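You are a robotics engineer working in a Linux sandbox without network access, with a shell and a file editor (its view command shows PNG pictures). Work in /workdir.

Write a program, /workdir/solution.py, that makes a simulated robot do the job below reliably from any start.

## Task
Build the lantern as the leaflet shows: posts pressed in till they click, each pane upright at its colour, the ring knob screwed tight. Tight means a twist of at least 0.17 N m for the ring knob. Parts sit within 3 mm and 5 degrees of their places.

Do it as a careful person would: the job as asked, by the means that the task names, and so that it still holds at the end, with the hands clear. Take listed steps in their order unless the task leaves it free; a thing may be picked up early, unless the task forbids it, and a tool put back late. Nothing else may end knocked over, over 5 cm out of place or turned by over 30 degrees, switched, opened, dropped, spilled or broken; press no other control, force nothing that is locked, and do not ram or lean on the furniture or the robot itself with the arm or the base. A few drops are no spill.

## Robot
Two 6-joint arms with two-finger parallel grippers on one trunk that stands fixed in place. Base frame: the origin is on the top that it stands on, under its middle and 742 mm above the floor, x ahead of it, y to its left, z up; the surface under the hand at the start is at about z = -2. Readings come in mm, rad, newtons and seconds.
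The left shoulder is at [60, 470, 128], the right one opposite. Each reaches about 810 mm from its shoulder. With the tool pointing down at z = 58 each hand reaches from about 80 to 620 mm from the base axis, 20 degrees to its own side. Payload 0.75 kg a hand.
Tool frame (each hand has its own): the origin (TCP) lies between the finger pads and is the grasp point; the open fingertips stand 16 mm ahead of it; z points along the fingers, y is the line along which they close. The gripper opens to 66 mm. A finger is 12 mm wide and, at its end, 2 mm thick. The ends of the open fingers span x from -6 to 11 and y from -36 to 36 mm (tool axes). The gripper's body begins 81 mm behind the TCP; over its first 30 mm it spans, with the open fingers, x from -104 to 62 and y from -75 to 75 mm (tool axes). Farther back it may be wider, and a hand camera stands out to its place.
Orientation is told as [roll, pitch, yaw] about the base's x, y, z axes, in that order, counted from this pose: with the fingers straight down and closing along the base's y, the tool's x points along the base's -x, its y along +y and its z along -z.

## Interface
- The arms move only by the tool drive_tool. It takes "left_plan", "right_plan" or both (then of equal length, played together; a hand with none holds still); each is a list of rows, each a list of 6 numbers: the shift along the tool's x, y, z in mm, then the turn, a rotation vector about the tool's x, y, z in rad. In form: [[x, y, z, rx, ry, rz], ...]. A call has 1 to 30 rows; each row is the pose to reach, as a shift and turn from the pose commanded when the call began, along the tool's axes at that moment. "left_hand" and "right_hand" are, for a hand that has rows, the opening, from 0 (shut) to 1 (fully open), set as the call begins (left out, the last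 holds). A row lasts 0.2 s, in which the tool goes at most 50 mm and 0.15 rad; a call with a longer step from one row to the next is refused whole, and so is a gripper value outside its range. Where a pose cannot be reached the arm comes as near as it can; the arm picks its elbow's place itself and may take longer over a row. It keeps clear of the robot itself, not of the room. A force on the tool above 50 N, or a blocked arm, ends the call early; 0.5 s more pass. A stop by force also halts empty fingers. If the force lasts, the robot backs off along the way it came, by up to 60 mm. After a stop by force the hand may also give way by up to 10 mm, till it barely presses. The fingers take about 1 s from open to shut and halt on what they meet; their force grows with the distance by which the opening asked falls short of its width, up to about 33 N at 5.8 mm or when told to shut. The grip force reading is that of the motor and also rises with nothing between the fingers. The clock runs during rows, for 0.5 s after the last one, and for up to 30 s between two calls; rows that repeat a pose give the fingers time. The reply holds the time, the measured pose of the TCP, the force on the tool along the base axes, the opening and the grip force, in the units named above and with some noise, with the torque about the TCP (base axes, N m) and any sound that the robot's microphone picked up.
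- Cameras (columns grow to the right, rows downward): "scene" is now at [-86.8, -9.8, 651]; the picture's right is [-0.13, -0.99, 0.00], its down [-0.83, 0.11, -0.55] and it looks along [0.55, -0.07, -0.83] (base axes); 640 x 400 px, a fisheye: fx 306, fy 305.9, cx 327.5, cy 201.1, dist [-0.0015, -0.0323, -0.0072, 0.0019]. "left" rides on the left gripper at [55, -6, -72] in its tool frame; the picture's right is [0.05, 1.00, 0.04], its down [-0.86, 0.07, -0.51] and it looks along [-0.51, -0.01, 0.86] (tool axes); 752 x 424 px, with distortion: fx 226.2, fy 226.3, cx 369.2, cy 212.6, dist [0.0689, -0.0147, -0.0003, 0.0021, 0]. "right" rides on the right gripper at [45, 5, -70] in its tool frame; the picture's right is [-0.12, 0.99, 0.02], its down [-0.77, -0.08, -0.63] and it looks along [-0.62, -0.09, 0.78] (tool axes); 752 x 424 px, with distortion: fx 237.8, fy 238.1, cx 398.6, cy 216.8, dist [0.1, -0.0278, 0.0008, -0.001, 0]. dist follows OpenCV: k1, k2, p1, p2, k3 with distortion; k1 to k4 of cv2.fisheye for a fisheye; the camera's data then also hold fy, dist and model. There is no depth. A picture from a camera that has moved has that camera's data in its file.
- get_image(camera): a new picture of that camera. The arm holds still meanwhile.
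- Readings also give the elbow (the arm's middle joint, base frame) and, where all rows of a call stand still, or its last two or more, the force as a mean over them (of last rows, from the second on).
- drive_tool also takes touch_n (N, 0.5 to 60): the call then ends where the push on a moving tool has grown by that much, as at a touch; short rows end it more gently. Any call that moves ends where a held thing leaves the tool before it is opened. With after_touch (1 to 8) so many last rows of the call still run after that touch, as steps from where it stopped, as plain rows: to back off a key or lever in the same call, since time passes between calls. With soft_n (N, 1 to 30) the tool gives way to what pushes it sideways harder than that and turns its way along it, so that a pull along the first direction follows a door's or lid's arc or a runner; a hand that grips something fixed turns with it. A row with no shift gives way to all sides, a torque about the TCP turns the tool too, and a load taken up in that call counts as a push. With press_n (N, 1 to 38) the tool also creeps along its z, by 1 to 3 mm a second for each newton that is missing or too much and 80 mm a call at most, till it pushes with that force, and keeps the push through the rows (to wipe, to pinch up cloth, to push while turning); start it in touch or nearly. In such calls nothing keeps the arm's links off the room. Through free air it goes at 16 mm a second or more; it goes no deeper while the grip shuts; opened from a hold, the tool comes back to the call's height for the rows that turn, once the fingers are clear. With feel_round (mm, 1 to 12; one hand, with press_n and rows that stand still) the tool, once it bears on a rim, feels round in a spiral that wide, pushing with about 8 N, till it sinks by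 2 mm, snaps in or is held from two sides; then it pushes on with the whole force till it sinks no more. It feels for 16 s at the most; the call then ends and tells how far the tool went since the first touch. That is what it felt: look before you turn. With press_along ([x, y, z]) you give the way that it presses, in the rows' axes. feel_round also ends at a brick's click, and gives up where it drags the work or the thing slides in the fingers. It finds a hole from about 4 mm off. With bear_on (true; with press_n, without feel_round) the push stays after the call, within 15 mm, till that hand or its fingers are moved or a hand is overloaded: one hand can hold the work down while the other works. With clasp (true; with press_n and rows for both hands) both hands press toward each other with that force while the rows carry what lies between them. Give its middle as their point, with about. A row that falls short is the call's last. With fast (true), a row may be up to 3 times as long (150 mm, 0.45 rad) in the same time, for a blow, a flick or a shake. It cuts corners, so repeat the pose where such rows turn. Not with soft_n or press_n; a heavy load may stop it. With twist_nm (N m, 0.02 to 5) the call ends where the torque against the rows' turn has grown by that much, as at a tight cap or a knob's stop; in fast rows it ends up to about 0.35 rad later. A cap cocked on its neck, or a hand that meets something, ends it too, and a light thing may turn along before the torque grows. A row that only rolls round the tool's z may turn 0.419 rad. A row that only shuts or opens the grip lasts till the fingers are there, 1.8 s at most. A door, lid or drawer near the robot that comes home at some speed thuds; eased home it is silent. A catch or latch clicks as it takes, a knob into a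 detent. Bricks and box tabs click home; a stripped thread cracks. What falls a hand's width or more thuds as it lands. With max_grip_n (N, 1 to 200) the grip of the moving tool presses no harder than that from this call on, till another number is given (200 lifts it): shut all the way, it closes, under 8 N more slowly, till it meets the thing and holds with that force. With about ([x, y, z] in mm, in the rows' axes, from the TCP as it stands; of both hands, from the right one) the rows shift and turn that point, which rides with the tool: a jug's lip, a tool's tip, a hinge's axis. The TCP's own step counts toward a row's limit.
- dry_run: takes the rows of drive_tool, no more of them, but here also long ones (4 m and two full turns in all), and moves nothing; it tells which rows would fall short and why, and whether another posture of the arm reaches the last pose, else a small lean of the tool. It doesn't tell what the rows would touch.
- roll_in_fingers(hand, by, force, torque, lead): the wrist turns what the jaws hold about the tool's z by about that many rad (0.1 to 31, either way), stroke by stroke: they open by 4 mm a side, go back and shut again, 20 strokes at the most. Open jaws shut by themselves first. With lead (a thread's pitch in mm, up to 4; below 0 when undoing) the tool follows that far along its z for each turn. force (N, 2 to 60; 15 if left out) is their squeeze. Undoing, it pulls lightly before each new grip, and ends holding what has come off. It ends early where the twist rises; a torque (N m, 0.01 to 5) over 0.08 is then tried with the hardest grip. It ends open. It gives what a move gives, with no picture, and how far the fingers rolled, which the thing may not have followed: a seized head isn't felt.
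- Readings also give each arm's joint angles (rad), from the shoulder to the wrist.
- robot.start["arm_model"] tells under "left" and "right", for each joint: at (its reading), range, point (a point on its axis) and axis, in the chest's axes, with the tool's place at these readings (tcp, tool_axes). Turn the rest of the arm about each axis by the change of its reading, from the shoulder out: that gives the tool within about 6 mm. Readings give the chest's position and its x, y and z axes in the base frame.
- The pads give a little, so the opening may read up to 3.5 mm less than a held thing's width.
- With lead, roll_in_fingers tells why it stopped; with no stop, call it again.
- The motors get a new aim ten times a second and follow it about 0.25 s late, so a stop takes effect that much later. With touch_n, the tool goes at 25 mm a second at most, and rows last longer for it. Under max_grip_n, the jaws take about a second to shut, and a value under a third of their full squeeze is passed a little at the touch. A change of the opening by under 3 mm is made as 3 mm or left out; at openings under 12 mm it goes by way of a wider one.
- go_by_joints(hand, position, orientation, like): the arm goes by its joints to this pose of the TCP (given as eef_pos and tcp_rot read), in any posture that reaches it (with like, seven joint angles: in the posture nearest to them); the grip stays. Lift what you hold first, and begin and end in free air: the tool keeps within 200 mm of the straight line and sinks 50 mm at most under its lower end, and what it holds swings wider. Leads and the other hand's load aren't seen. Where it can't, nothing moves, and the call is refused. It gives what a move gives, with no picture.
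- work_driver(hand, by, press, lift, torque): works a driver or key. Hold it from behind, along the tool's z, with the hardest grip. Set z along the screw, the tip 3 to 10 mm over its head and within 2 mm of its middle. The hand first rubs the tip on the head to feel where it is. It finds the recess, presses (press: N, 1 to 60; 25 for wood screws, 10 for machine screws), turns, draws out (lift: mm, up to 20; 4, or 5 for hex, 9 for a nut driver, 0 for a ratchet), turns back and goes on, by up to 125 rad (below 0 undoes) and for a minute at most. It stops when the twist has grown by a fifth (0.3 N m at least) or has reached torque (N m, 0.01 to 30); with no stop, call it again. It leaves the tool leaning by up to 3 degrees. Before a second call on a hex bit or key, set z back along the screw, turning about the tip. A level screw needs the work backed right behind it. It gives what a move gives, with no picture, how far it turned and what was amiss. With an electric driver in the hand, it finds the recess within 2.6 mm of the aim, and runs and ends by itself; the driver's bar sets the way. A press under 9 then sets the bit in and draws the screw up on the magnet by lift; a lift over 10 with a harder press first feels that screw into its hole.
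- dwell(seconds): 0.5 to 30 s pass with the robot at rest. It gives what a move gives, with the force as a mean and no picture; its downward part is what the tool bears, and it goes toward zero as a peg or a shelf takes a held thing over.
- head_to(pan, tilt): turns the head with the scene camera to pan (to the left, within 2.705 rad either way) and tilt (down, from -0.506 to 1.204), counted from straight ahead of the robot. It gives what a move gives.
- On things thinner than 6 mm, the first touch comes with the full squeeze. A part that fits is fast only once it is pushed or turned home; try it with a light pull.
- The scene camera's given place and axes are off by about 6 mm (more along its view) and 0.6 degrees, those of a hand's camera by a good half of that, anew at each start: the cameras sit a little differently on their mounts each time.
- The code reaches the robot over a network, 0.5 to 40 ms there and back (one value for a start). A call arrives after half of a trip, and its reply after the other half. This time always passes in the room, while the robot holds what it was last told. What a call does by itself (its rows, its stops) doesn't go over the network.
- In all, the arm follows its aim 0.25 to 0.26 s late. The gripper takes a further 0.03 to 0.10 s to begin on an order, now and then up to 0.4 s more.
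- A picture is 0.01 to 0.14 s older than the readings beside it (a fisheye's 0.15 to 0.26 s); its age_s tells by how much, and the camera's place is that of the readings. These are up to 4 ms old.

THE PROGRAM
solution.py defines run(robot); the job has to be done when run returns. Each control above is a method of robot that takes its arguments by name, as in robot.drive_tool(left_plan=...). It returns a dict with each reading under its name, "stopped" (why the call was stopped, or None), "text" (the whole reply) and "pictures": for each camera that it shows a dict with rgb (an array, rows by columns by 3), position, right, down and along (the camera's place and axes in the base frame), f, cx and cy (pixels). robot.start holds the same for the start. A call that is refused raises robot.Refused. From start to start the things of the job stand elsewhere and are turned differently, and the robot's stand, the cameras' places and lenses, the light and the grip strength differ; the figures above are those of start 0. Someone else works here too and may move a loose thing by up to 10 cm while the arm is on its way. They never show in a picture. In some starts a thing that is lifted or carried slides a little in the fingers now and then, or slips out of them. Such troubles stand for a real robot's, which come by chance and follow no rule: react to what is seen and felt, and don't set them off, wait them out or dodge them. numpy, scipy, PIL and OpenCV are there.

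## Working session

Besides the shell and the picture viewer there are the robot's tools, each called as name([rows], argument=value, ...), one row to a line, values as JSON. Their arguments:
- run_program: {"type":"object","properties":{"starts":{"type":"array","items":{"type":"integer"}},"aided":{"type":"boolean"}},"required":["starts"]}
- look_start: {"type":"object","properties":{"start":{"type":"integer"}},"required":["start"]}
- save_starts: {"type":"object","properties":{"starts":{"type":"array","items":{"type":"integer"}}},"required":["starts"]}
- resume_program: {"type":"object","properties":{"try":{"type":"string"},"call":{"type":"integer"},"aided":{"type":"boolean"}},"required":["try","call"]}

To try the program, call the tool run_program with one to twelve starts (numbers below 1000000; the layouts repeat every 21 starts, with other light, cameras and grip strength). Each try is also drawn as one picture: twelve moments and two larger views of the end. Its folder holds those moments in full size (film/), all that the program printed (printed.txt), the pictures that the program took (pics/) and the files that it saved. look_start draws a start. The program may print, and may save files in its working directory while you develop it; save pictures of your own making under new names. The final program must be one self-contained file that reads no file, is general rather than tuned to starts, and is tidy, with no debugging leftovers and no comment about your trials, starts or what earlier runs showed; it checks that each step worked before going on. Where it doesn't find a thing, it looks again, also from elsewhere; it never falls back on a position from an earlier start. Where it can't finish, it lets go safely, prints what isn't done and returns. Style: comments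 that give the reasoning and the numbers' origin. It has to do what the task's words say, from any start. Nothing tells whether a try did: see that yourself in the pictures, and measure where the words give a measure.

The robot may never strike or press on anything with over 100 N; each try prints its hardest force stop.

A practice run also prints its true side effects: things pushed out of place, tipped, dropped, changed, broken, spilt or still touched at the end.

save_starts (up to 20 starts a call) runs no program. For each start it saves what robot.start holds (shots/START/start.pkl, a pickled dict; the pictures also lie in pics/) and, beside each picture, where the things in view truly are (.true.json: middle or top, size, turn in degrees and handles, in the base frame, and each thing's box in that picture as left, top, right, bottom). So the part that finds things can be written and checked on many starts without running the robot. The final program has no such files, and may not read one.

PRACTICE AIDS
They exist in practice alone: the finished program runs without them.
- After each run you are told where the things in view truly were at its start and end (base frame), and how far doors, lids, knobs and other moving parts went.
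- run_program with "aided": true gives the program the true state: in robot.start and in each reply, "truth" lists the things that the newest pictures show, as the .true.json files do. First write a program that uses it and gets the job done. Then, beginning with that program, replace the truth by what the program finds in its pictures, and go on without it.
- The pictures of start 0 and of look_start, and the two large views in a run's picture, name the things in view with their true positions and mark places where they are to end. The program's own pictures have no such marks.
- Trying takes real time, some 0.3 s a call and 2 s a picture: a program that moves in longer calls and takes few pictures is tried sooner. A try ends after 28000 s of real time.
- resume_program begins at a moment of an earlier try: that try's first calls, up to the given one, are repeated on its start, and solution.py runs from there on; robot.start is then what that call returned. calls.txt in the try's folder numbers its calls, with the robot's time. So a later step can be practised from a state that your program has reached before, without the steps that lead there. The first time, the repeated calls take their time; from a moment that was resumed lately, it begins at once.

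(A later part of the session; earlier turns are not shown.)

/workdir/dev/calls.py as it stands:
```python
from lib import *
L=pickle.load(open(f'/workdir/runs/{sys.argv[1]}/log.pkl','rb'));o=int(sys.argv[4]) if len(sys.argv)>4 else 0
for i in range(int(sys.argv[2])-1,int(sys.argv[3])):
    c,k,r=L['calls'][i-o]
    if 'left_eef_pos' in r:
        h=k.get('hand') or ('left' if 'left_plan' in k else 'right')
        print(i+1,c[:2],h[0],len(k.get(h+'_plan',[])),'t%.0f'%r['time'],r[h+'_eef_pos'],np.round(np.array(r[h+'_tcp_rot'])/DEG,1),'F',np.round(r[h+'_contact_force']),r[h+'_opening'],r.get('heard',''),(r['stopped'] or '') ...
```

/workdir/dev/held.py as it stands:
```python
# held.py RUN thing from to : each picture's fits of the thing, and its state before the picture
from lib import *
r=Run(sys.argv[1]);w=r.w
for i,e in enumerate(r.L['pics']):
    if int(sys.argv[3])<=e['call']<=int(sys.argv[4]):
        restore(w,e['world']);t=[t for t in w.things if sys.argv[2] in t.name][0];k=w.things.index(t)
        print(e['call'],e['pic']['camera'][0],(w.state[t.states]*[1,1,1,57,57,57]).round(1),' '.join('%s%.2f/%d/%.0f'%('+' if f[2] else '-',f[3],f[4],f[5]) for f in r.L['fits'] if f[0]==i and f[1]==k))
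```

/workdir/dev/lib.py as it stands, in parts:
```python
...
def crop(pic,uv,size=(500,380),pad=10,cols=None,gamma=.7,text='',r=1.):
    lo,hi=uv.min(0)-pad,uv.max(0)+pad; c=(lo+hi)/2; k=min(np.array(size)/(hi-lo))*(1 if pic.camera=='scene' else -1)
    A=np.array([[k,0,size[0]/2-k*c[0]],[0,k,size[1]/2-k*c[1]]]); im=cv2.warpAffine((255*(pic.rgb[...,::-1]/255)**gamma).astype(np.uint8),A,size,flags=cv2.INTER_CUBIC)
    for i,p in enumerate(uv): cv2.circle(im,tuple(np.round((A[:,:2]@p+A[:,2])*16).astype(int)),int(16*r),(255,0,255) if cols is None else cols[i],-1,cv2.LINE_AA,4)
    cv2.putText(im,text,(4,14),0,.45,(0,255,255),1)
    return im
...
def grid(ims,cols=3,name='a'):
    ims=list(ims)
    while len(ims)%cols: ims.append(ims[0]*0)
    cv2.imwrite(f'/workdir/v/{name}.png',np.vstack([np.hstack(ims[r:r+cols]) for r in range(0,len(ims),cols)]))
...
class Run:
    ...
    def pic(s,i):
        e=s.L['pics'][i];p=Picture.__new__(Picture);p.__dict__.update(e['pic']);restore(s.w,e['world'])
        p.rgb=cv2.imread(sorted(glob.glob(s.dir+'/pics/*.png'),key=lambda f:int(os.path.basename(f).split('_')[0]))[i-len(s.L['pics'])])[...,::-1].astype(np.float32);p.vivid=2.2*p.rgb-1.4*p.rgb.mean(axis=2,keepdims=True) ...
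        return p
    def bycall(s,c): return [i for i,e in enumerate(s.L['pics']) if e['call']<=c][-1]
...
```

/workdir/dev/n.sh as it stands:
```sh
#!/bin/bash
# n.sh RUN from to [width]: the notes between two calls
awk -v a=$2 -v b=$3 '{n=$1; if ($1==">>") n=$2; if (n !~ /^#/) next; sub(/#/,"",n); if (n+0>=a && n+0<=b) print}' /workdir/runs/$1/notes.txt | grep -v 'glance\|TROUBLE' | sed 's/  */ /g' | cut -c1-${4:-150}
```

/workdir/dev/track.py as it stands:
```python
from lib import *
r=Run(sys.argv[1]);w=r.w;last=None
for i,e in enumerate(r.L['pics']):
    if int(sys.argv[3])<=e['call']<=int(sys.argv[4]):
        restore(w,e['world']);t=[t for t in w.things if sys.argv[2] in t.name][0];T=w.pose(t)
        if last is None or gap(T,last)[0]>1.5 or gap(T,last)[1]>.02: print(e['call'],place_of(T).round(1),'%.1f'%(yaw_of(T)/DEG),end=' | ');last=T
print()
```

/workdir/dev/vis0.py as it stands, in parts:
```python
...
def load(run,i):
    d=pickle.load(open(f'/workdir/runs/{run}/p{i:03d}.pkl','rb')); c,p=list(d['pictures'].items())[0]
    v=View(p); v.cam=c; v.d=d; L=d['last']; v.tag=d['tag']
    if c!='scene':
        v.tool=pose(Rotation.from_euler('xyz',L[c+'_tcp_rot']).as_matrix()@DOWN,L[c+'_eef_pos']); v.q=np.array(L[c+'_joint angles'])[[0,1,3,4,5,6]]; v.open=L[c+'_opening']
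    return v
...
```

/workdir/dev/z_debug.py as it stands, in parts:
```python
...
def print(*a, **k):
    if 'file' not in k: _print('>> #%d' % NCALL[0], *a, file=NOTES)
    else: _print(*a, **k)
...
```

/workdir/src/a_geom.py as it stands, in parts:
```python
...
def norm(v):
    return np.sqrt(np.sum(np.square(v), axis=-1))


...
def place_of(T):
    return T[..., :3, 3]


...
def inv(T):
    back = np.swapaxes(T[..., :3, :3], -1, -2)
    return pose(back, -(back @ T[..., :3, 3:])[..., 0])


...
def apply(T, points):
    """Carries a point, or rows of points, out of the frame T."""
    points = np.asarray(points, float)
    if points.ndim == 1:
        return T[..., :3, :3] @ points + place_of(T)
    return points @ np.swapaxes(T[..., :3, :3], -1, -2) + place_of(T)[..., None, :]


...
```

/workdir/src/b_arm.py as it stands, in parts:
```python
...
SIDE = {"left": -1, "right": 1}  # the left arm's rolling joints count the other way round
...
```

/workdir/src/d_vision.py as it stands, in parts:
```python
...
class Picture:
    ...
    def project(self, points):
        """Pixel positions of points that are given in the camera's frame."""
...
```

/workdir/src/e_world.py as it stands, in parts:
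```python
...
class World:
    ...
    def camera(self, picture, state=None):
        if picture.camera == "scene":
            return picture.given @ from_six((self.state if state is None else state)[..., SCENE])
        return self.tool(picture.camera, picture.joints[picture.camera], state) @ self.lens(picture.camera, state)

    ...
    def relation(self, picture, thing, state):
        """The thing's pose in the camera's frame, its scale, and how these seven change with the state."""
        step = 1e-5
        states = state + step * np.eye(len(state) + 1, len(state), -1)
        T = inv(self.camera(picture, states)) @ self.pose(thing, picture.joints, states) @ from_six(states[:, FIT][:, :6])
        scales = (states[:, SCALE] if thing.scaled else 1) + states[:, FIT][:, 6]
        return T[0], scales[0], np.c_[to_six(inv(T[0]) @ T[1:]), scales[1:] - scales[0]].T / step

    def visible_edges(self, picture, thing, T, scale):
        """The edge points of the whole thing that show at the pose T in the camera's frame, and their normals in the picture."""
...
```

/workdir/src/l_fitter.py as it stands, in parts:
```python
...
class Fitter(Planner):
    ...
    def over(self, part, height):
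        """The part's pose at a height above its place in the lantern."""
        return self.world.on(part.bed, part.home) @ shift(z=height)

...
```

```bash
cd /workdir/dev; cat > slides.py <<'E'
from lib import *
out=[];T={}
for d in sorted(glob.glob('/workdir/runs/'+sys.argv[1]+'_*')):
    L=pickle.load(open(d+'/log.pkl','rb'));cur={}
    for e in L['pics'][:420]:
        W=e['world']
        for k,t in enumerate(W['things']):
            st=W['state'][71+6*k:77+6*k]*[1,1,1,57,57,57]
            if t['parent'] in SIDE and t['name']!='fingers': cur.setdefault(t['name'],[]).append((e['call'],L['calls'][e['call']-1][2].get('time',0),st))
            elif t['name'] in cur:
                h=cur.pop(t['name']);m=max(h,key=lambda x:norm(x[2][[0,2,4]]))
                T.setdefault(t['name'].split()[-1] if 'post' not in t['name'] else 'post',[]).append(h[-1][1]-h[0][1])
                if norm(m[2][[0,2,4]])>3.5: print(d[-11:],t['name'],h[0][0],'-',h[-1][0],'%.0fs'%(h[-1][1]-h[0][1]),m[2][[0,2,4]].round(1),'z:',' '.join('%.0f'%x[2][2] for x in h[:14]))
print({k:np.percentile(v,[50,90,100]).round().tolist() for k,v in T.items()})
E
python slides.py "02[34]"; grep -h " push .*snap" ../runs/02[34]_*/notes.txt | awk '{print $3}' | sort | uniq -c;  grep " push .*snap" ../runs/02[34]_*/notes.txt | sed 's/[][]/ /g; s/.*start//; s/.notes.txt://' | awk '$4>=42{printf "%s:%s z%s F%s | ", $1,$4,$7,$10}'
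```

```text
023_start51 green pane 432 - 490 0s [  4.1  -2.7 -12.6] z: 0 -1 -1 -2 -2 -2 -2 -1 -1 -1 -1 -1 -1 -2
023_start53 post 3 203 - 252 0s [ 1.8 -2.5 -2.2] z: 0 -2 -2 -2 -2 -2 -2 -2 -3 -3 -2 -2 -2 -2
023_start56 post 4 299 - 321 0s [-0.1 -3.9  0.3] z: 0 -3 -4 -4 -4 -4 -4 -4 -4 -4
023_start56 green pane 423 - 443 0s [-0.5  2.7  4. ] z: 0 0 1 1 3 3 3 3 2 2
023_start56 yellow pane 505 - 539 0s [3.6 2.5 1. ] z: 0 1 1 1 -0 -0 2 2 2 2 2 2 2 2
023_start56 top frame 560 - 610 0s [2.1 7.6 4. ] z: 0 2 7 7 7 7 7 7 7 7 8 8 7 7
023_start56 ring knob 693 - 715 0s [-1.1  0.   3.7] z: 0 -0 -1 -1 -1 -1 0 0 -0 -0
023_start57 candle 260 - 279 0s [ 0.2  3.7 -0.7] z: 0 -0 1 1 3 3 4 4 4 4
023_start59 post 1 65 - 151 0s [  1.8  -5.7 -15.6] z: 0 -1 -1 -1 -1 -1 -1 -1 -1 -1 1 1 -1 -1
023_start61 blue pane 302 - 332 0s [-0.4 -4.3 -0.2] z: 0 -2 -2 -2 -3 -3 -3 -3 -3 -3 -4 -4 -4 -4
023_start61 red pane 410 - 433 0s [-0.4  7.3  2.6] z: 0 2 3 3 7 7 7 7 7 7
024_start63 top frame 491 - 528 0s [-1.7  0.7  7. ] z: 0 1 0 0 1 1 1 1 1 1 1 1 0 0
024_start65 post 3 172 - 213 0s [  7.  -12.3   3.3] z: 0 -0 -0 -0 -1 -1 -1 -1 -1 -1 -1 -1 -1 -1
024_start68 yellow pane 409 - 429 0s [ 0.4  1.  -3.6] z: 0 1 0 0 -0 -0 -0 -0 -1 -1
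024_start72 green pane 539 - 582 0s [ 1.5  7.2 -0.6] z: 0 0 2 2 7 7 7 7 7 7 7 7 7 7
024_start72 red pane 625 - 656 0s [-3.1 -3.3  0. ] z: 0 -1 -2 -2 -2 -2 -2 -2 -2 -2 -3 -3
024_start74 green pane 401 - 468 0s [ 1.1  4.2 -0.7] z: 0 3 4 4 -2 -2 -2 -2 -2 -2 -2 -1 -1 -1
024_start74 yellow pane 545 - 565 0s [-2.3  0.5  3. ] z: 0 -0 1 1 1 1 0 0 0 0
{'knob': [0.0, 0.0, 0.0], 'post': [0.0, 0.0, 0.0], 'candle': [0.0, 0.0, 0.0], 'pane': [0.0, 0.0, 0.0], 'roof': [0.0, 0.0, 0.0], 'frame': [0.0, 0.0, 0.0]}
     47 20
     35 32
      5 42
53:42 z-0.32 F25.87 | 58:42 z-0.17 F33.07 | 65:42 z-14.35 F26.07 | 67:42 z-2.52 F27.91 | 69:42 z-1.01 F24.77 | 
```

```bash
cd /workdir/dev; python held.py 024_start72 "post 2" 140 196 | awk 'NR<9 || NR%4==0'; python calls.py 024_start72 187 195 | grep -v " ge "; ./n.sh 024_start72 289 330 110 | grep "dipped\|down\|seen\|pick"; cat > t40.py <<'E'
from lib import *
r=Run('024_start72');w,j=r.w,r.j;ims=[]
for c in (188,191,194,189,192,195):
    p=r.pic(r.bycall(c));r.pic(r.bycall(c)+(2 if p.camera=='left' and c in(188,191,194) else 1));th=j.posts[1];uv=[]
    for t in (j.base,th):
        T,s=w.relation(p,t,w.state)[:2];P,n=w.visible_edges(p,t,T,s);uv.append(p.project(apply(T,P*s)))
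    uv=np.vstack(uv);c0=p.project(apply(inv(w.camera(p)),place_of(j.over(th,8))[None]))[0]
    sel=norm(uv-c0)<35
    ims.append(crop(p,np.vstack([uv[sel],c0-30,c0+30]),size=(400,300),pad=2,text=f'{p.call} {p.camera}'))
grid(ims)
E
python t40.py
```

```text
141 r [0. 0. 0. 0. 0. 0.] +0.92/130/1
143 r [ 0.6  0.6 -0.  -0.  -0.2  1.3] +0.91/46/1
145 r [ 0.5  0.4 -0.   0.1 -0.2  0.8] +0.95/58/2
148 r [0. 0. 0. 0. 0. 0.] +0.93/59/3
151 r [-0.5  0.  -1.2  0.7 -0.4 -0.4] +0.88/56/1
154 l [-0.6  0.1 -1.2  0.6 -0.4 -0.2] +0.78/134/6
155 r [-0.6  0.1 -1.2  0.6 -0.4 -0.2] +0.88/58/1
162 l [-0.5  0.1 -1.2 -0.1 -0.3 -0.8] +0.82/132/2
168 l [-0.7  0.2 -1.1 -0.5 -0.  -1. ] +0.83/132/2
178 l [-0.9  0.2 -1.  -0.8  0.2 -1.2] +0.85/126/0
188 l [-0.7  0.2 -1.1 -0.7 -0.2 -1. ] +0.81/133/2
194 l [-0.9  0.3 -1.1 -1.   0.1 -1.2] +0.83/127/0
187 go r 0 t400 [143.9, 172.8, 174.3] [ -2.  -42.6  90.4] F [ 1.  2. -1.] 20.0  
190 go r 0 t401 [144.1, 172.9, 169.1] [ -2.1 -42.8  90.5] F [1. 8. 4.] 20.0  
193 go r 0 t402 [144.3, 175.4, 169.1] [ -2.4 -43.9  90.8] F [0. 4. 6.] 20.0  
 #309 dipped 5 [-1.2 0.13 12.61] 14.7 [ -1.8 -14.6 -1.1]
 #312 dipped 8 [-1.15 0.4 6.74] 14.7 [ 2.8 16.4 0.7]
 #313 down 1.2 [ 1.22 -0.47 0.67] [-0.6 1. 2.4]
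 #316 seen [-1.43 0.61 -0.55] in hand [-0.58 -0.1 -1.41 -0.16 0.41 0.53]
 #325 pick post 3 right 9.2
```

View /workdir/v/a.png

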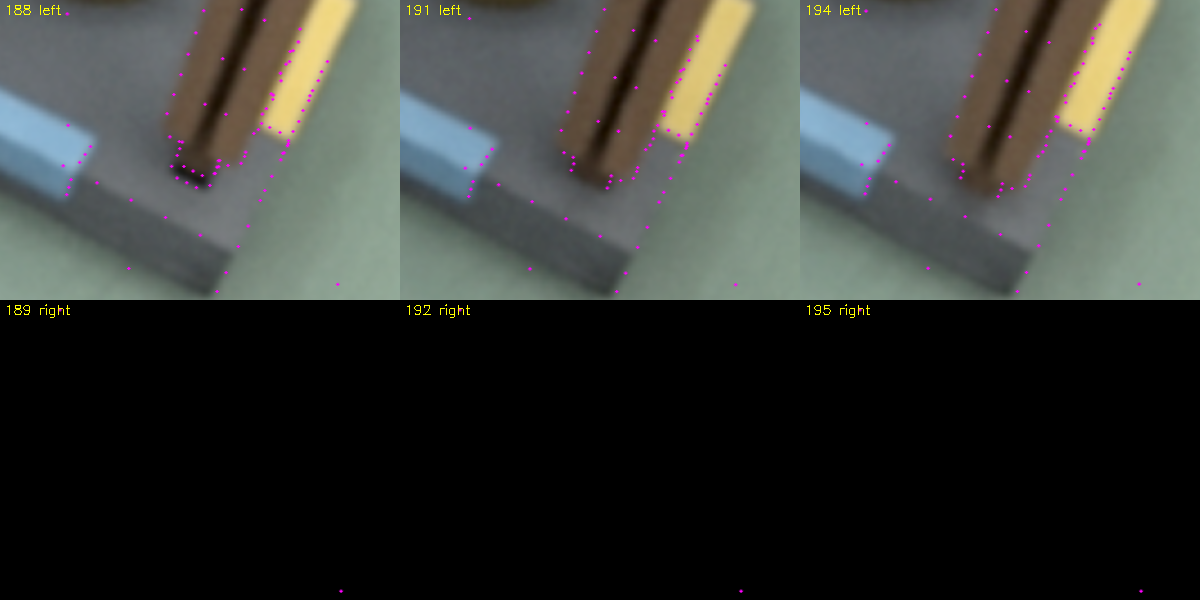

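```bash
cd /workdir/dev; python held.py 024_start72 "base" 118 196 | awk 'NF>7' | head -24 | cut -c1-100; python show.py 024_start72 base 154 188 308
```

```text
119 l [ 0.4  0.2  0.  -0.1  0.1  0. ] +0.88/109/0
120 r [ 0.4  0.2  0.  -0.1  0.1  0. ] 
122 l [ 0.2  0.2  0.1 -0.1  0.1  0. ] +0.90/101/0
123 r [ 0.2  0.2  0.1 -0.1  0.1  0. ] 
125 l [ 0.1  0.2  0.1 -0.1  0.1  0. ] +0.87/101/0
126 r [ 0.1  0.2  0.1 -0.1  0.1  0. ] 
129 l [-0.   0.2  0.1 -0.1  0.1  0.1] +0.88/103/1
130 r [-0.   0.2  0.1 -0.1  0.1  0.1] 
134 l [-0.6  0.5  0.1 -0.1  0.1  0.3] +0.89/101/0
135 r [-0.6  0.5  0.1 -0.1  0.1  0.3] 
138 s [-0.2  0.3  0.  -0.1  0.   0.2] +0.77/367/1
141 r [-0.2  0.3  0.  -0.1  0.   0.2] 
143 r [-0.2  0.4  0.  -0.1  0.   0.2] 
145 r [-0.2  0.3  0.  -0.1  0.   0.2] 
148 r [-0.1  0.4  0.  -0.1  0.   0.2] 
151 r [-0.2  0.3  0.  -0.1  0.   0.2] 
154 l [-0.2  0.3  0.  -0.1  0.   0.2] +0.84/235/12
155 r [-0.2  0.3  0.  -0.1  0.   0.2] 
162 l [-1.2 -0.1  0.2 -0.3  0.1 -0.1] +0.85/223/5
163 r [-1.2 -0.1  0.2 -0.3  0.1 -0.1] +0.92/51/10
165 l [-1.  -0.4  0.4 -0.3 -0.  -0.2] +0.86/222/3
166 r [-1.  -0.4  0.4 -0.3 -0.  -0.2] 
168 l [-1.3 -0.7  0.4 -0.4  0.  -0.1] +0.84/227/1
169 r [-1.3 -0.7  0.4 -0.4  0.  -0.1] 
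```

View /workdir/v/a.png

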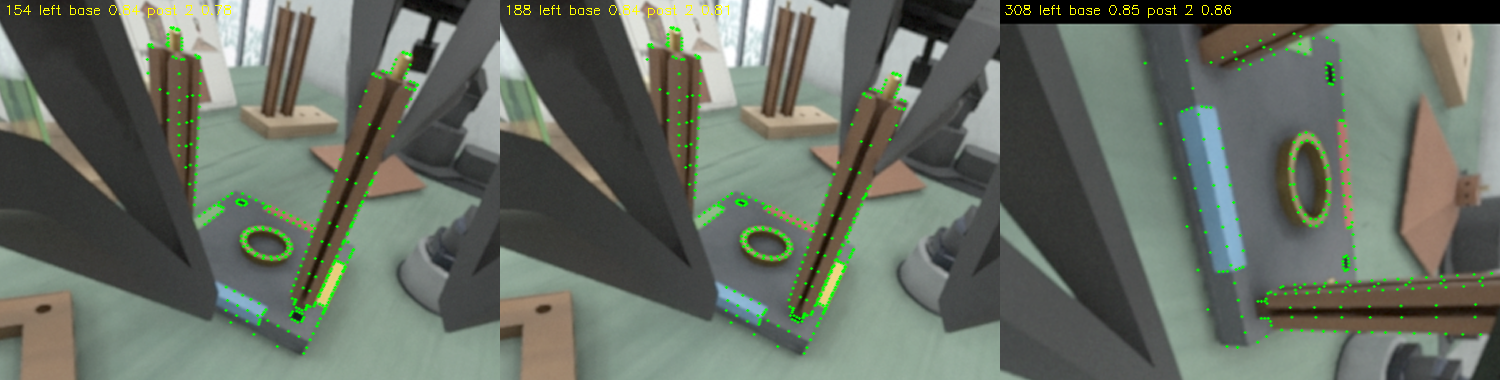

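```bash
cd /workdir; cat src/j_scout.py
```

```text
# ----------------------------------------------------------------------------
# Keeping track of the kit
# ----------------------------------------------------------------------------

PARKED = np.array([0, -0.42, 1.5, 0, 1.8, 0])  # drawn in, with the fingertips 60 mm above the leaflet's top


class Scout(Body):
    def __init__(self, robot):
        super().__init__(robot)
        world = self.world
        self.base = self.part("base", BASE)
        self.posts = [self.part(f"post {n + 1}", POST, self.base) for n in range(4)]
        self.panes = [self.part("pane", PANE, self.base) for _ in range(4)]
        self.candle = self.part("candle", CANDLE, self.base, shift(z=BASE_TOP))
        self.frame = self.part("top frame", FRAME, self.base, shift(z=BASE_TOP + POST_HEIGHT))
        self.roof = self.part("roof", ROOF, self.frame, shift(z=FRAME_HEIGHT - ROOF_PLUG))
        self.knob = self.part("ring knob", KNOB, self.roof, shift(z=ROOF_TOP))
        self.post_holder = world.add("post holder", holder_shape(100, 40, 24))
        self.pane_holder = world.add("pane holder", holder_shape(88, 60, 30))
        for holder, parts, slots in ((self.post_holder, self.posts, POST_SLOTS), (self.pane_holder, self.panes, PANE_SLOTS)):
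            for part, slot in zip(parts, slots):
                part.parent, part.seat = holder, slot
        self.pan = None

    def part(self, name, kind, bed=None, home=None):
        thing = self.world.add(name, kind.shape)
        thing.kind, thing.bed, thing.home = kind, bed, home
        return thing

    def family(self, thing):
        """The thing and all that stands in it or on it."""
        return [thing] + [member for other in self.world.things if other.parent is thing for member in self.family(other)]

    def parked(self, hand):
        return norm(PARKED - self.world.posture(hand)) < 0.2

    def park(self, hand):
        """Takes the arm up and back, out of the other's way and of the head's view."""
        if not self.parked(hand):
            self.travel(hand, PARKED)

    def wake(self):
        """Learns from the fingers how the cameras sit, then draws both arms in and up, before anything is known."""
        world = self.world
        for hand in SIDE:
            self.see_fingers(self.pictures[hand])
        for hand in SIDE:
            start = world.posture(hand)
            lifted = inverse(hand, shift(z=40) @ world.tool(hand))
            drawn_in = np.r_[start[0], PARKED[1:]]
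            space = Space(world, hand)
            self.follow(hand, forward(hand, np.vstack([space.between(start, lifted, 30), space.between(lifted, drawn_in, 30)])))
            self.regain_aim(hand)
        for hand in SIDE:
            self.park(hand)
            self.see_fingers(self.snap(hand))

    def see_fingers(self, picture):
        world = self.world
        world.fingers.shape = fingers_shape(world.openings[picture.camera])
        world.put(world.fingers, picture.camera, np.eye(4), np.zeros(6))
        world.see(picture, world.fingers, 0.7)

    def overview(self, pan):
        if pan != self.pan:
            self.call("head_to", pan=pan, tilt=0.98)
            self.call("dwell", seconds=0.6)  # the fisheye's pictures are a quarter of a second old
            self.world.loosen(SCENE, doubt(0.7, 0.7, 0.1, 0.1))
            self.pan = pan
        return self.snap("scene")

    def spot(self, picture, thing, elsewhere=False):
        """Searches a picture for a thing on the table, if told to only away from where it was. Returns whether it is there."""
        world, family, heading = self.world, self.family(thing), yaw_of(thing.seat)
        to_thing, before, guesses = inv(world.pose(thing)), world.beliefs(), []
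        members = [(member.shape, sized(to_thing @ world.pose(member), 1 / world.scale)) for member in family[1:]]
        # A lantern in the making hides much of itself, and after a push it shows much the same side as before.
        eyes = apply(to_thing, place_of(world.camera(picture)) + disc(150, 0, 4)) if thing is self.base and members else []
        for member in family:
            member.known = False
        for lie in thing.kind.lies if thing.kind else [np.eye(4)]:
            period = 2 * np.pi / (1 if tilt_of(lie) > 0.1 else len(thing.kind.spins) if thing.kind else 2)
            for colour, edge, seat in likely_seats(world, picture, merged([(thing.shape, lie)] + members, eyes), world.scale, period)[:2]:
                # A holder that has been pushed aside still has its slots the same way round.
                seat = seat @ turn(z=period * np.round((heading - yaw_of(seat)) / period))
                if colour > 0.2 and not (elsewhere and norm(place_of(to_thing @ seat @ lie)[:2]) < 20):
                    guesses.append((colour * edge, seat, lie))
        # To the head, the knob is a few pixels across, and the panes' holder is seen through the panes.
        least = {self.knob: 0.38, self.pane_holder: 0.5}.get(thing, 0.6) if picture.fisheye else 0.6
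        for _, seat, lie in sorted(guesses, key=lambda guess: -guess[0]):
            world.put(thing, None, seat, doubt(6, 0.15, 0.15, 5), lie)
            for member in family[1:]:
                member.known = True
                world.loosen(member.states, doubt(1, 0.3, 1.2, 3) * (thing is not self.base))
            if world.see(picture, thing, least):
                note('spotted', thing.name, place_of(world.pose(thing)), '%.2f' % world.last[0])
                return True
        world.take_back(before)  # till it is found, the arms keep clear of where it was
        return False

    def find(self, things, doubted=()):
        """Searches for things with the head, turned several ways, and then with the hands' cameras.

        The head is not believed if it finds a doubted thing in its old place.
        """
        for hand in SIDE:
            self.park(hand)
        for pan in (0.0, -0.8, 0.8):
            picture = self.overview(pan)
            things = [thing for thing in things if not self.spot(picture, thing, thing in doubted)]
            if not self.world.leaflet.known:
                self.spot_leaflet(picture)
            if not things:
                return
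        for reach, heading, hand in itertools.product((240, 380), (0, 40, 80, 110), SIDE):
            waist = SHOULDER[hand] @ turn(z=SIDE[hand] * heading * DEG)
            goal = inverse(hand, waist @ shift(reach, 0, 210) @ aimed())
            if not self.world.held(hand) and Space(self.world, hand).clearance(goal[None])[0] > 30:
                self.travel(hand, goal)
                picture = self.snap(hand)
                things = [thing for thing in things if not self.spot(picture, thing)]
                if not things:
                    return
        raise Trouble("cannot find the " + ", ".join(thing.name for thing in things))

    def glance(self, doubted=()):
        """Checks with the head that all is still where it was, and searches for what is not."""
        world = self.world
        for hand in SIDE:
            self.park(hand)
        picture, lost = self.overview(0.0), list(doubted)
        for thing in world.things:
            if thing.scaled and thing.parent is None and thing not in lost:
                with world.supposing():
                    world.loosen(thing.states, doubt(2.5, 0.5, 0.3, 2))
                    if not thing.known or world.see(picture, thing, 0.28) is False:
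                        lost.append(thing)
        if lost:
            print("looking for the", ", ".join(thing.name for thing in lost))
            self.find(lost, doubted)

    def spot_leaflet(self, picture):
        """The leaflet only has to be kept clear of, so the search alone places it well enough."""
        world = self.world
        guesses = [guess for size in (0.94, 0.98, 1.02, 1.06) for guess in likely_seats(world, picture, world.leaflet.shape, size, None)]
        world.put(world.leaflet, None, max(guesses, key=lambda guess: guess[0] * guess[1])[2], np.zeros(6))
        world.table_end = table_end(world, picture)
        note('leaflet', place_of(world.leaflet.seat), yaw_of(world.leaflet.seat) / DEG, place_of(world.table_end))

    def view(self, hand, things, focus, radius, already=0.0, taken=np.zeros((0, 4))):
        """Takes the hand's camera to a good view of the things round the focus, out of the room that is taken.

        Returns that view's sharpness.
        """
        if self.world.openings[hand] < FULL_OPENING - 5 and not self.world.held(hand):
            if Space(self.world, hand, FULL_OPENING).room(self.world.tool(hand)) < 5:
                self.park(hand)
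            self.grip(hand, FULL_OPENING)
        space = Space(self.world, hand)
        space.balls = np.vstack([space.balls, taken])
        for goal, gained in viewpoints(space, things, focus, radius, self.pictures[hand], already):
            try:
                self.travel(hand, goal)
                return gained
            except Trouble as trouble:
                print("looking from elsewhere:", trouble)
        raise Trouble(f"the {hand} camera cannot get a view")

    def measure(self, cameras, things):
        """Takes pictures and fits the things. For each thing: the list of its fits' outcomes."""
        outcomes = {thing: [] for thing in things}
        for camera in cameras:
            picture = self.snap(camera)
            for thing in things:
                outcomes[thing].append(self.world.see(picture, thing))
        return outcomes

    def survey(self):
        """Finds the kit, and learns each arm's errors by looking at the kit from several postures."""
        world = self.world
        self.wake()
        landmarks = [self.base, self.frame, self.candle, self.post_holder, self.pane_holder, self.roof]  # the most distinct first
        self.find(landmarks + [self.knob])
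        for hand in SIDE:
            visited = [world.posture(hand)]
            for count in range(7):
                focus = place_of(world.pose(self.base))
                sight = aimed(RANDOM.uniform(-np.pi, np.pi, 600), RANDOM.uniform(0, 1, 600), RANDOM.uniform(-2, 2, 600))
                tools = pose(np.eye(3), focus) @ sight @ shift(z=-RANDOM.uniform(260, 380, 600)) @ turn(y=0.3) @ shift(-50, 0, 70)
                goals = np.vstack([inverse(hand, tools[Space(world, hand).room(tools) > 60]), PARKED])
                fresh = norm(goals[:, None] - visited).min(axis=1)
                # Small steps at first, while the pictures' content can be foretold only roughly.
                visited.append(goals[np.argmin(abs(fresh - 0.4 * count - 0.4) + 9 * (fresh < 0.2))])
                self.travel(hand, visited[-1])
                picture = self.snap(hand)
                for thing in landmarks:
                    if gap(world.camera(picture), world.pose(thing))[0] < 520:
                        world.see(picture, thing, 0.7)
            self.park(hand)

    def name_panes(self):
        """Tells the panes apart by the colour of their top edges, seen from close by."""
        world, votes, gained = self.world, np.zeros((4, 4)), 0.0
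        focus = place_of(world.on(self.pane_holder, shift(z=PANE_HEIGHT)))
        hand = min(SIDE, key=lambda hand: norm(place_of(SHOULDER[hand]) - focus))
        for attempt in range(5):
            gained = gained + self.view(hand, self.panes, focus, 70, gained)
            for pane in self.panes:
                world.loosen(pane.states, doubt(0.7, 0.1, 1, 0.7))
            seen = self.measure([hand], self.family(self.pane_holder))
            picture = self.pictures[hand]
            for i, pane in enumerate(self.panes):
                rim = apply(world.pose(pane), vector(np.linspace(-48, 48, 20), 0, PANE_HEIGHT) * world.scale)
                in_camera = apply(inv(world.camera(picture)), rim)
                shown = picture.shows(in_camera) & ~world.hidden(picture, rim, pane) & bool(seen[pane][0])
                votes[i] += hue_votes(sample(picture.rgb, picture.project(in_camera)[None])[0][shown])
            order = votes.argmax(axis=1)
            if attempt and len(set(order)) == 4 and np.all(votes.max(axis=1) > 0.6 * votes.sum(axis=1) + 3):
                for pane, colour in zip(self.panes, order):
                    pane.name, pane.home = COLOURS[colour] + " pane", PANE_SEATS[COLOURS[colour]]
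                return
        raise Trouble("cannot tell the panes' colours")
```

```bash
cd /workdir; sed -n '/^def sharpness/,$p' src/g_plan.py; cat dev/ed.py
```

```text
def sharpness(world, things, focus, radius, hand, picture, tools):
    """For each tool pose and each thing, how well the hand's camera would fix the thing's place near the focus.

    A visible edge tells the place across the plane through it and the eye, the better the nearer it is.
    """
    cameras = tools @ world.lens(hand)
    eyes, fingers = place_of(cameras)[:, None], fingers_shape(world.openings[hand])
    other_arm = world.standing_arm(OTHER[hand], None, world.openings[OTHER[hand]])
    poses = {thing: world.pose(thing) for thing in world.known()}
    result = []
    for thing in things:
        points = apply(poses[thing], thing.shape.points * world.scale)
        weights = np.exp(-0.5 * (norm(points - focus) / radius) ** 2) + 1e-9
        chosen = np.searchsorted(np.cumsum(weights), np.linspace(0.01, 0.99, 40) * weights.sum())
        points, ways = points[chosen], thing.shape.ways[chosen] @ poses[thing][:3, :3].T
        seen = picture.shows(apply(inv(cameras), points), 15) & ~behind_balls(points, eyes, other_arm, 3)
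        seen &= ~fingers.hides(apply(inv(tools), points), place_of(world.lens(hand)), 2)
        for other, T in poses.items():
            size = world.size(other)
            hidden = other.shape.hides(apply(inv(T), points) / size, apply(inv(T), eyes) / size, -0.2 if other is thing else 1)
            seen &= ~hidden | (other is thing) & (thing.shape.radii[chosen] != 0)
        across = np.cross(ways, unit(points - eyes)) * (seen * 150 / np.maximum(norm(points - eyes), 100))[..., None]
        result.append(np.swapaxes(across, 1, 2) @ across / 40)
    return np.array(result)


def viewpoints(space, things, focus, radius, picture, already=0.0):
    """Joint angles from which to look at the things round the focus, best first, each with its sharpness."""
    world, hand, count = space.world, space.hand, 6000
    sight = aimed(RANDOM.uniform(-np.pi, np.pi, count), RANDOM.uniform(0, 95 * DEG, count), RANDOM.normal(0, 0.8, count))
    # The focus is to show beyond the fingertips or between them.
    tools = sight @ turn(x=RANDOM.normal(0, 0.2, count)) @ turn(y=RANDOM.uniform(8 * DEG, 45 * DEG, count))
    distance = 90 + RANDOM.exponential(50 + radius / 2, (count, 1))
    tools[:, :3, 3] = focus - distance * sight[:, :3, 2] - apply(tools, place_of(world.lens(hand)))
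    tools = tools[leeway(inverse(hand, tools)) > 0.05][:1500]
    tools = tools[space.room(tools) > 22][:200]
    if not len(tools):
        raise Trouble(f"the {hand} camera has nowhere to look from")
    q, gained = inverse(hand, tools), sharpness(world, things, focus, radius, hand, picture, tools)
    blur = np.sqrt(np.trace(np.linalg.inv(gained + already + 0.01 * np.eye(3)), axis1=-1, axis2=-2)).mean(axis=0)
    order = np.argsort(blur * (1 + 0.02 * norm(q - world.joints[hand])))
    return [(q[i], gained[:, i:i + 1]) for i in order[:4]]


def sub(f,a,b,n=1):
    f='/workdir/'+(f if '/' in f else 'src/'+f); s=open(f).read(); assert a in s,(f,a); open(f,'w').write(s.replace(a,b) if n==0 else s.replace(a,b,n))
def between(f,a,b,new):
    f='/workdir/'+(f if '/' in f else 'src/'+f); s=open(f).read(); i=s.index(a); k=s.index(b,i+1) if b else len(s); open(f,'w').write(s[:i]+new+s[k:])
```

```bash
cd /workdir/dev; python track.py 024_start64 candle 383 397; python calls.py 024_start64 383 397; python held.py 024_start64 candle 380 397; python show.py 024_start64 candle 390 393 396
```

```text
383 [340.6 295.3  33.7] -22.8 | 390 [339.9 295.2  -4.7] -22.8 | 393 [338.6 296.1  -4.7] -22.8 | 
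384 go l 0 t716 [338.7, 296.7, 55.6] [  -1.6    0.8 -172.8] F [ 1. -1.  2.] 39.6  
385 go l 0 t717 [338.9, 295.5, 56.2] [  -1.5    0.9 -172.8] F [-2.  2. -3.] 39.6  
386 dr l 7 t719 [338.1, 295.8, 50.4] [  -1.2    1.1 -172.9] F [-1. -1.  7.] 39.6  
387 dr l 6 t721 [337.7, 296.3, 50.5] [  -1.4    1.  -173. ] F [ 1.  0. -2.] 39.6  
388 dr l 2 t722 [337.2, 295.8, 50.3] [  -1.3    0.9 -173.1] F [-0.  0. -2.] 56.8  
389 dr l 15 t726 [338.4, 296.1, 111.0] [  -1.6    0.8 -172.6] F [ 0. -1. -6.] 56.8  
391 dr l 30 t732 [305.8, 472.8, 373.7] [  1.7 -15.5   2.2] F [ 1. -0. -5.] 56.8  
392 dr l 1 t733 [305.8, 472.8, 373.7] [  1.7 -15.5   2.2] F [ 1.  1. -6.] 56.8  
394 dr l 2 t745 [305.4, 472.9, 374.1] [  1.7 -15.6   2.2] F [ 2. -1. -4.] 65.7  
395 dr l 17 t749 [346.7, 339.9, 85.8] [-4.   8.5 77.5] F [0. 1. 4.] 65.7  
397 dr l 18 t754 [303.5, 473.0, 375.4] [  1.5 -15.5   1.9] F [ 2. -0. -5.] 65.7  
381 l [0. 0. 0. 0. 0. 0.] +0.80/55/0
383 l [ 0.   0.   0.1  0.   0.3 -0. ] +0.78/55/0
390 l [0. 0. 0. 0. 0. 0.] +0.86/64/1
393 s [ 1.2 -1.   0.   0.  -0.1 -0. ] +0.97/68/0
396 l [ 1.2 -1.   0.   0.  -0.1 -0. ] -0.00/28/0 -0.00/28/0 -0.03/58/11 -0.26/42/0 -0.29/41/0
```

View /workdir/v/a.png

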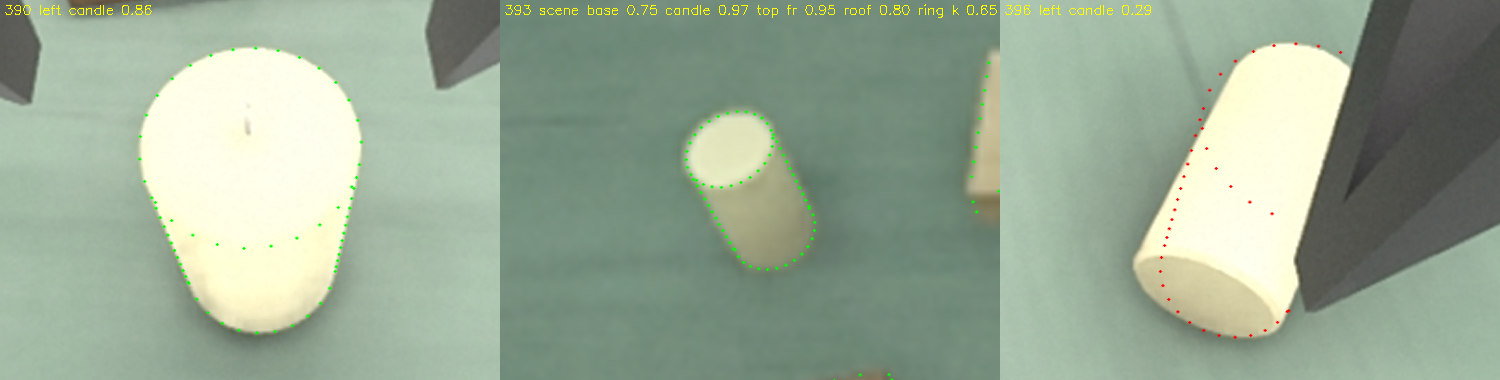

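```bash
cd /workdir/dev; for s in 63 65 66 67 68 70 71 72 73 74; do echo $s $(grep ' top \[[TNF]' ../runs/024_start$s/notes.txt | sed 's/.*\], \[\([^]]*\), [^],]*\]\] .*/(\1)/'); done; grep -n "PIN\b.*=\|PIN_\|RING_HEIGHT.*=\|FRAME_HEIGHT.*=" ../src/c_shapes.py | head; sed -n '/^def post_shape/,/^def pane/p' ../src/c_shapes.py; grep -n "see(" ../src/*.py | grep -v "def see" | cut -c1-140
```

```text
63 (0.5, -0.4) (0.7, -0.3) (0.7, -0.5) (0.7, -0.7)
65 (1.7, 0.4) (1.8, 0.8) (1.6, 1.0) (1.4, 1.2)
66 (-0.3, -1.6) (-0.4, -2.0) (-0.7, -2.0) (-0.3, -2.3)
67 (-0.9, -2.8) (-1.4, -1.4) (-1.5, -1.4) (-1.8, -1.3)
68 (1.3, 1.7) (1.0, 1.7) (1.1, 1.4) (1.2, 1.5)
70 (0.4, 2.0) (1.8, 2.7) (1.6, 2.3) (1.4, 2.2)
71 (0.9, -1.5) (0.6, -1.2) (0.9, -1.0) (0.5, -1.2)
72 (-2.8, 1.2) (-2.4, 1.4) (-2.1, 1.8) (-1.7, 1.5)
73 (0.0, 0.3) (0.0, 0.8) (-0.0, 0.8) (0.1, 0.3)
74 (1.3, 1.6) (1.7, 2.4) (1.5, 2.0) (1.8, 1.7)
94:BASE_TOP, POST_PITCH, RING_RADIUS, RING_HEIGHT = 24.0, 60.0, 25.0, 10.0
95:TENON, POST_HEIGHT, PIN = 14.0, 150.0, 10.0
97:FRAME_HEIGHT = 14.0
def post_shape(half=10.0, core=5.0, groove=2.6, mouth=4.3, lead=4.0, chamfer=1.5, pin=3.4):
    shape, top = Shape(), POST_HEIGHT
    for T in turn(z=QUARTERS):
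        shape.line(*apply(T, [[half, half, 0], [half, half, top]]), 22)
        shape.line(*apply(T, [[core, core, chamfer - TENON], [core, core, 0]]), 4)
        shape.line(*apply(T, [[core, -core, chamfer - TENON], [core, core, chamfer - TENON]]), 3)
        for side in (-1, 1):
            shape.line(*apply(T, [[half, side * groove, 0], [half, side * groove, top - lead]]), 9)
            shape.line(*apply(T, [[half, side * groove, 0], [half, side * half, 0]]), 2)
            shape.line(*apply(T, [[half, side * mouth, top], [half, side * half, top]]), 2)
    shape.line([0, 0, top], [0, 0, top + PIN - chamfer], 4, pin)
    shape.circle(shift(z=top + PIN), pin - chamfer, 6)
    shape.solid(box(half, half, 0, top))
    shape.solid(box(core, core, chamfer - TENON, 0), oblong(core - chamfer, core - chamfer, -TENON))
    shape.solid(disc(pin, top, 8), disc(pin, top + PIN - chamfer, 8), disc(pin - chamfer, top + PIN, 8))
    shape.spot("shaded wood", vector(0, 0, np.linspace(20, 135, 4)))
    return shape


def pane_shape(half=2.0):
../src/j_scout.py:63:        world.see(picture, world.fingers, 0.7)
../src/j_scout.py:96:            if world.see(picture, thing, least):
../src/j_scout.py:137:                    if not thing.known or world.see(picture, thing, 0.28) is False:
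../src/j_scout.py:176:                outcomes[thing].append(self.world.see(picture, thing))
../src/j_scout.py:199:                        world.see(picture, thing, 0.7)
../src/l_fitter.py:27:                outcomes = [world.see(picture, thing) for picture in pictures]
```

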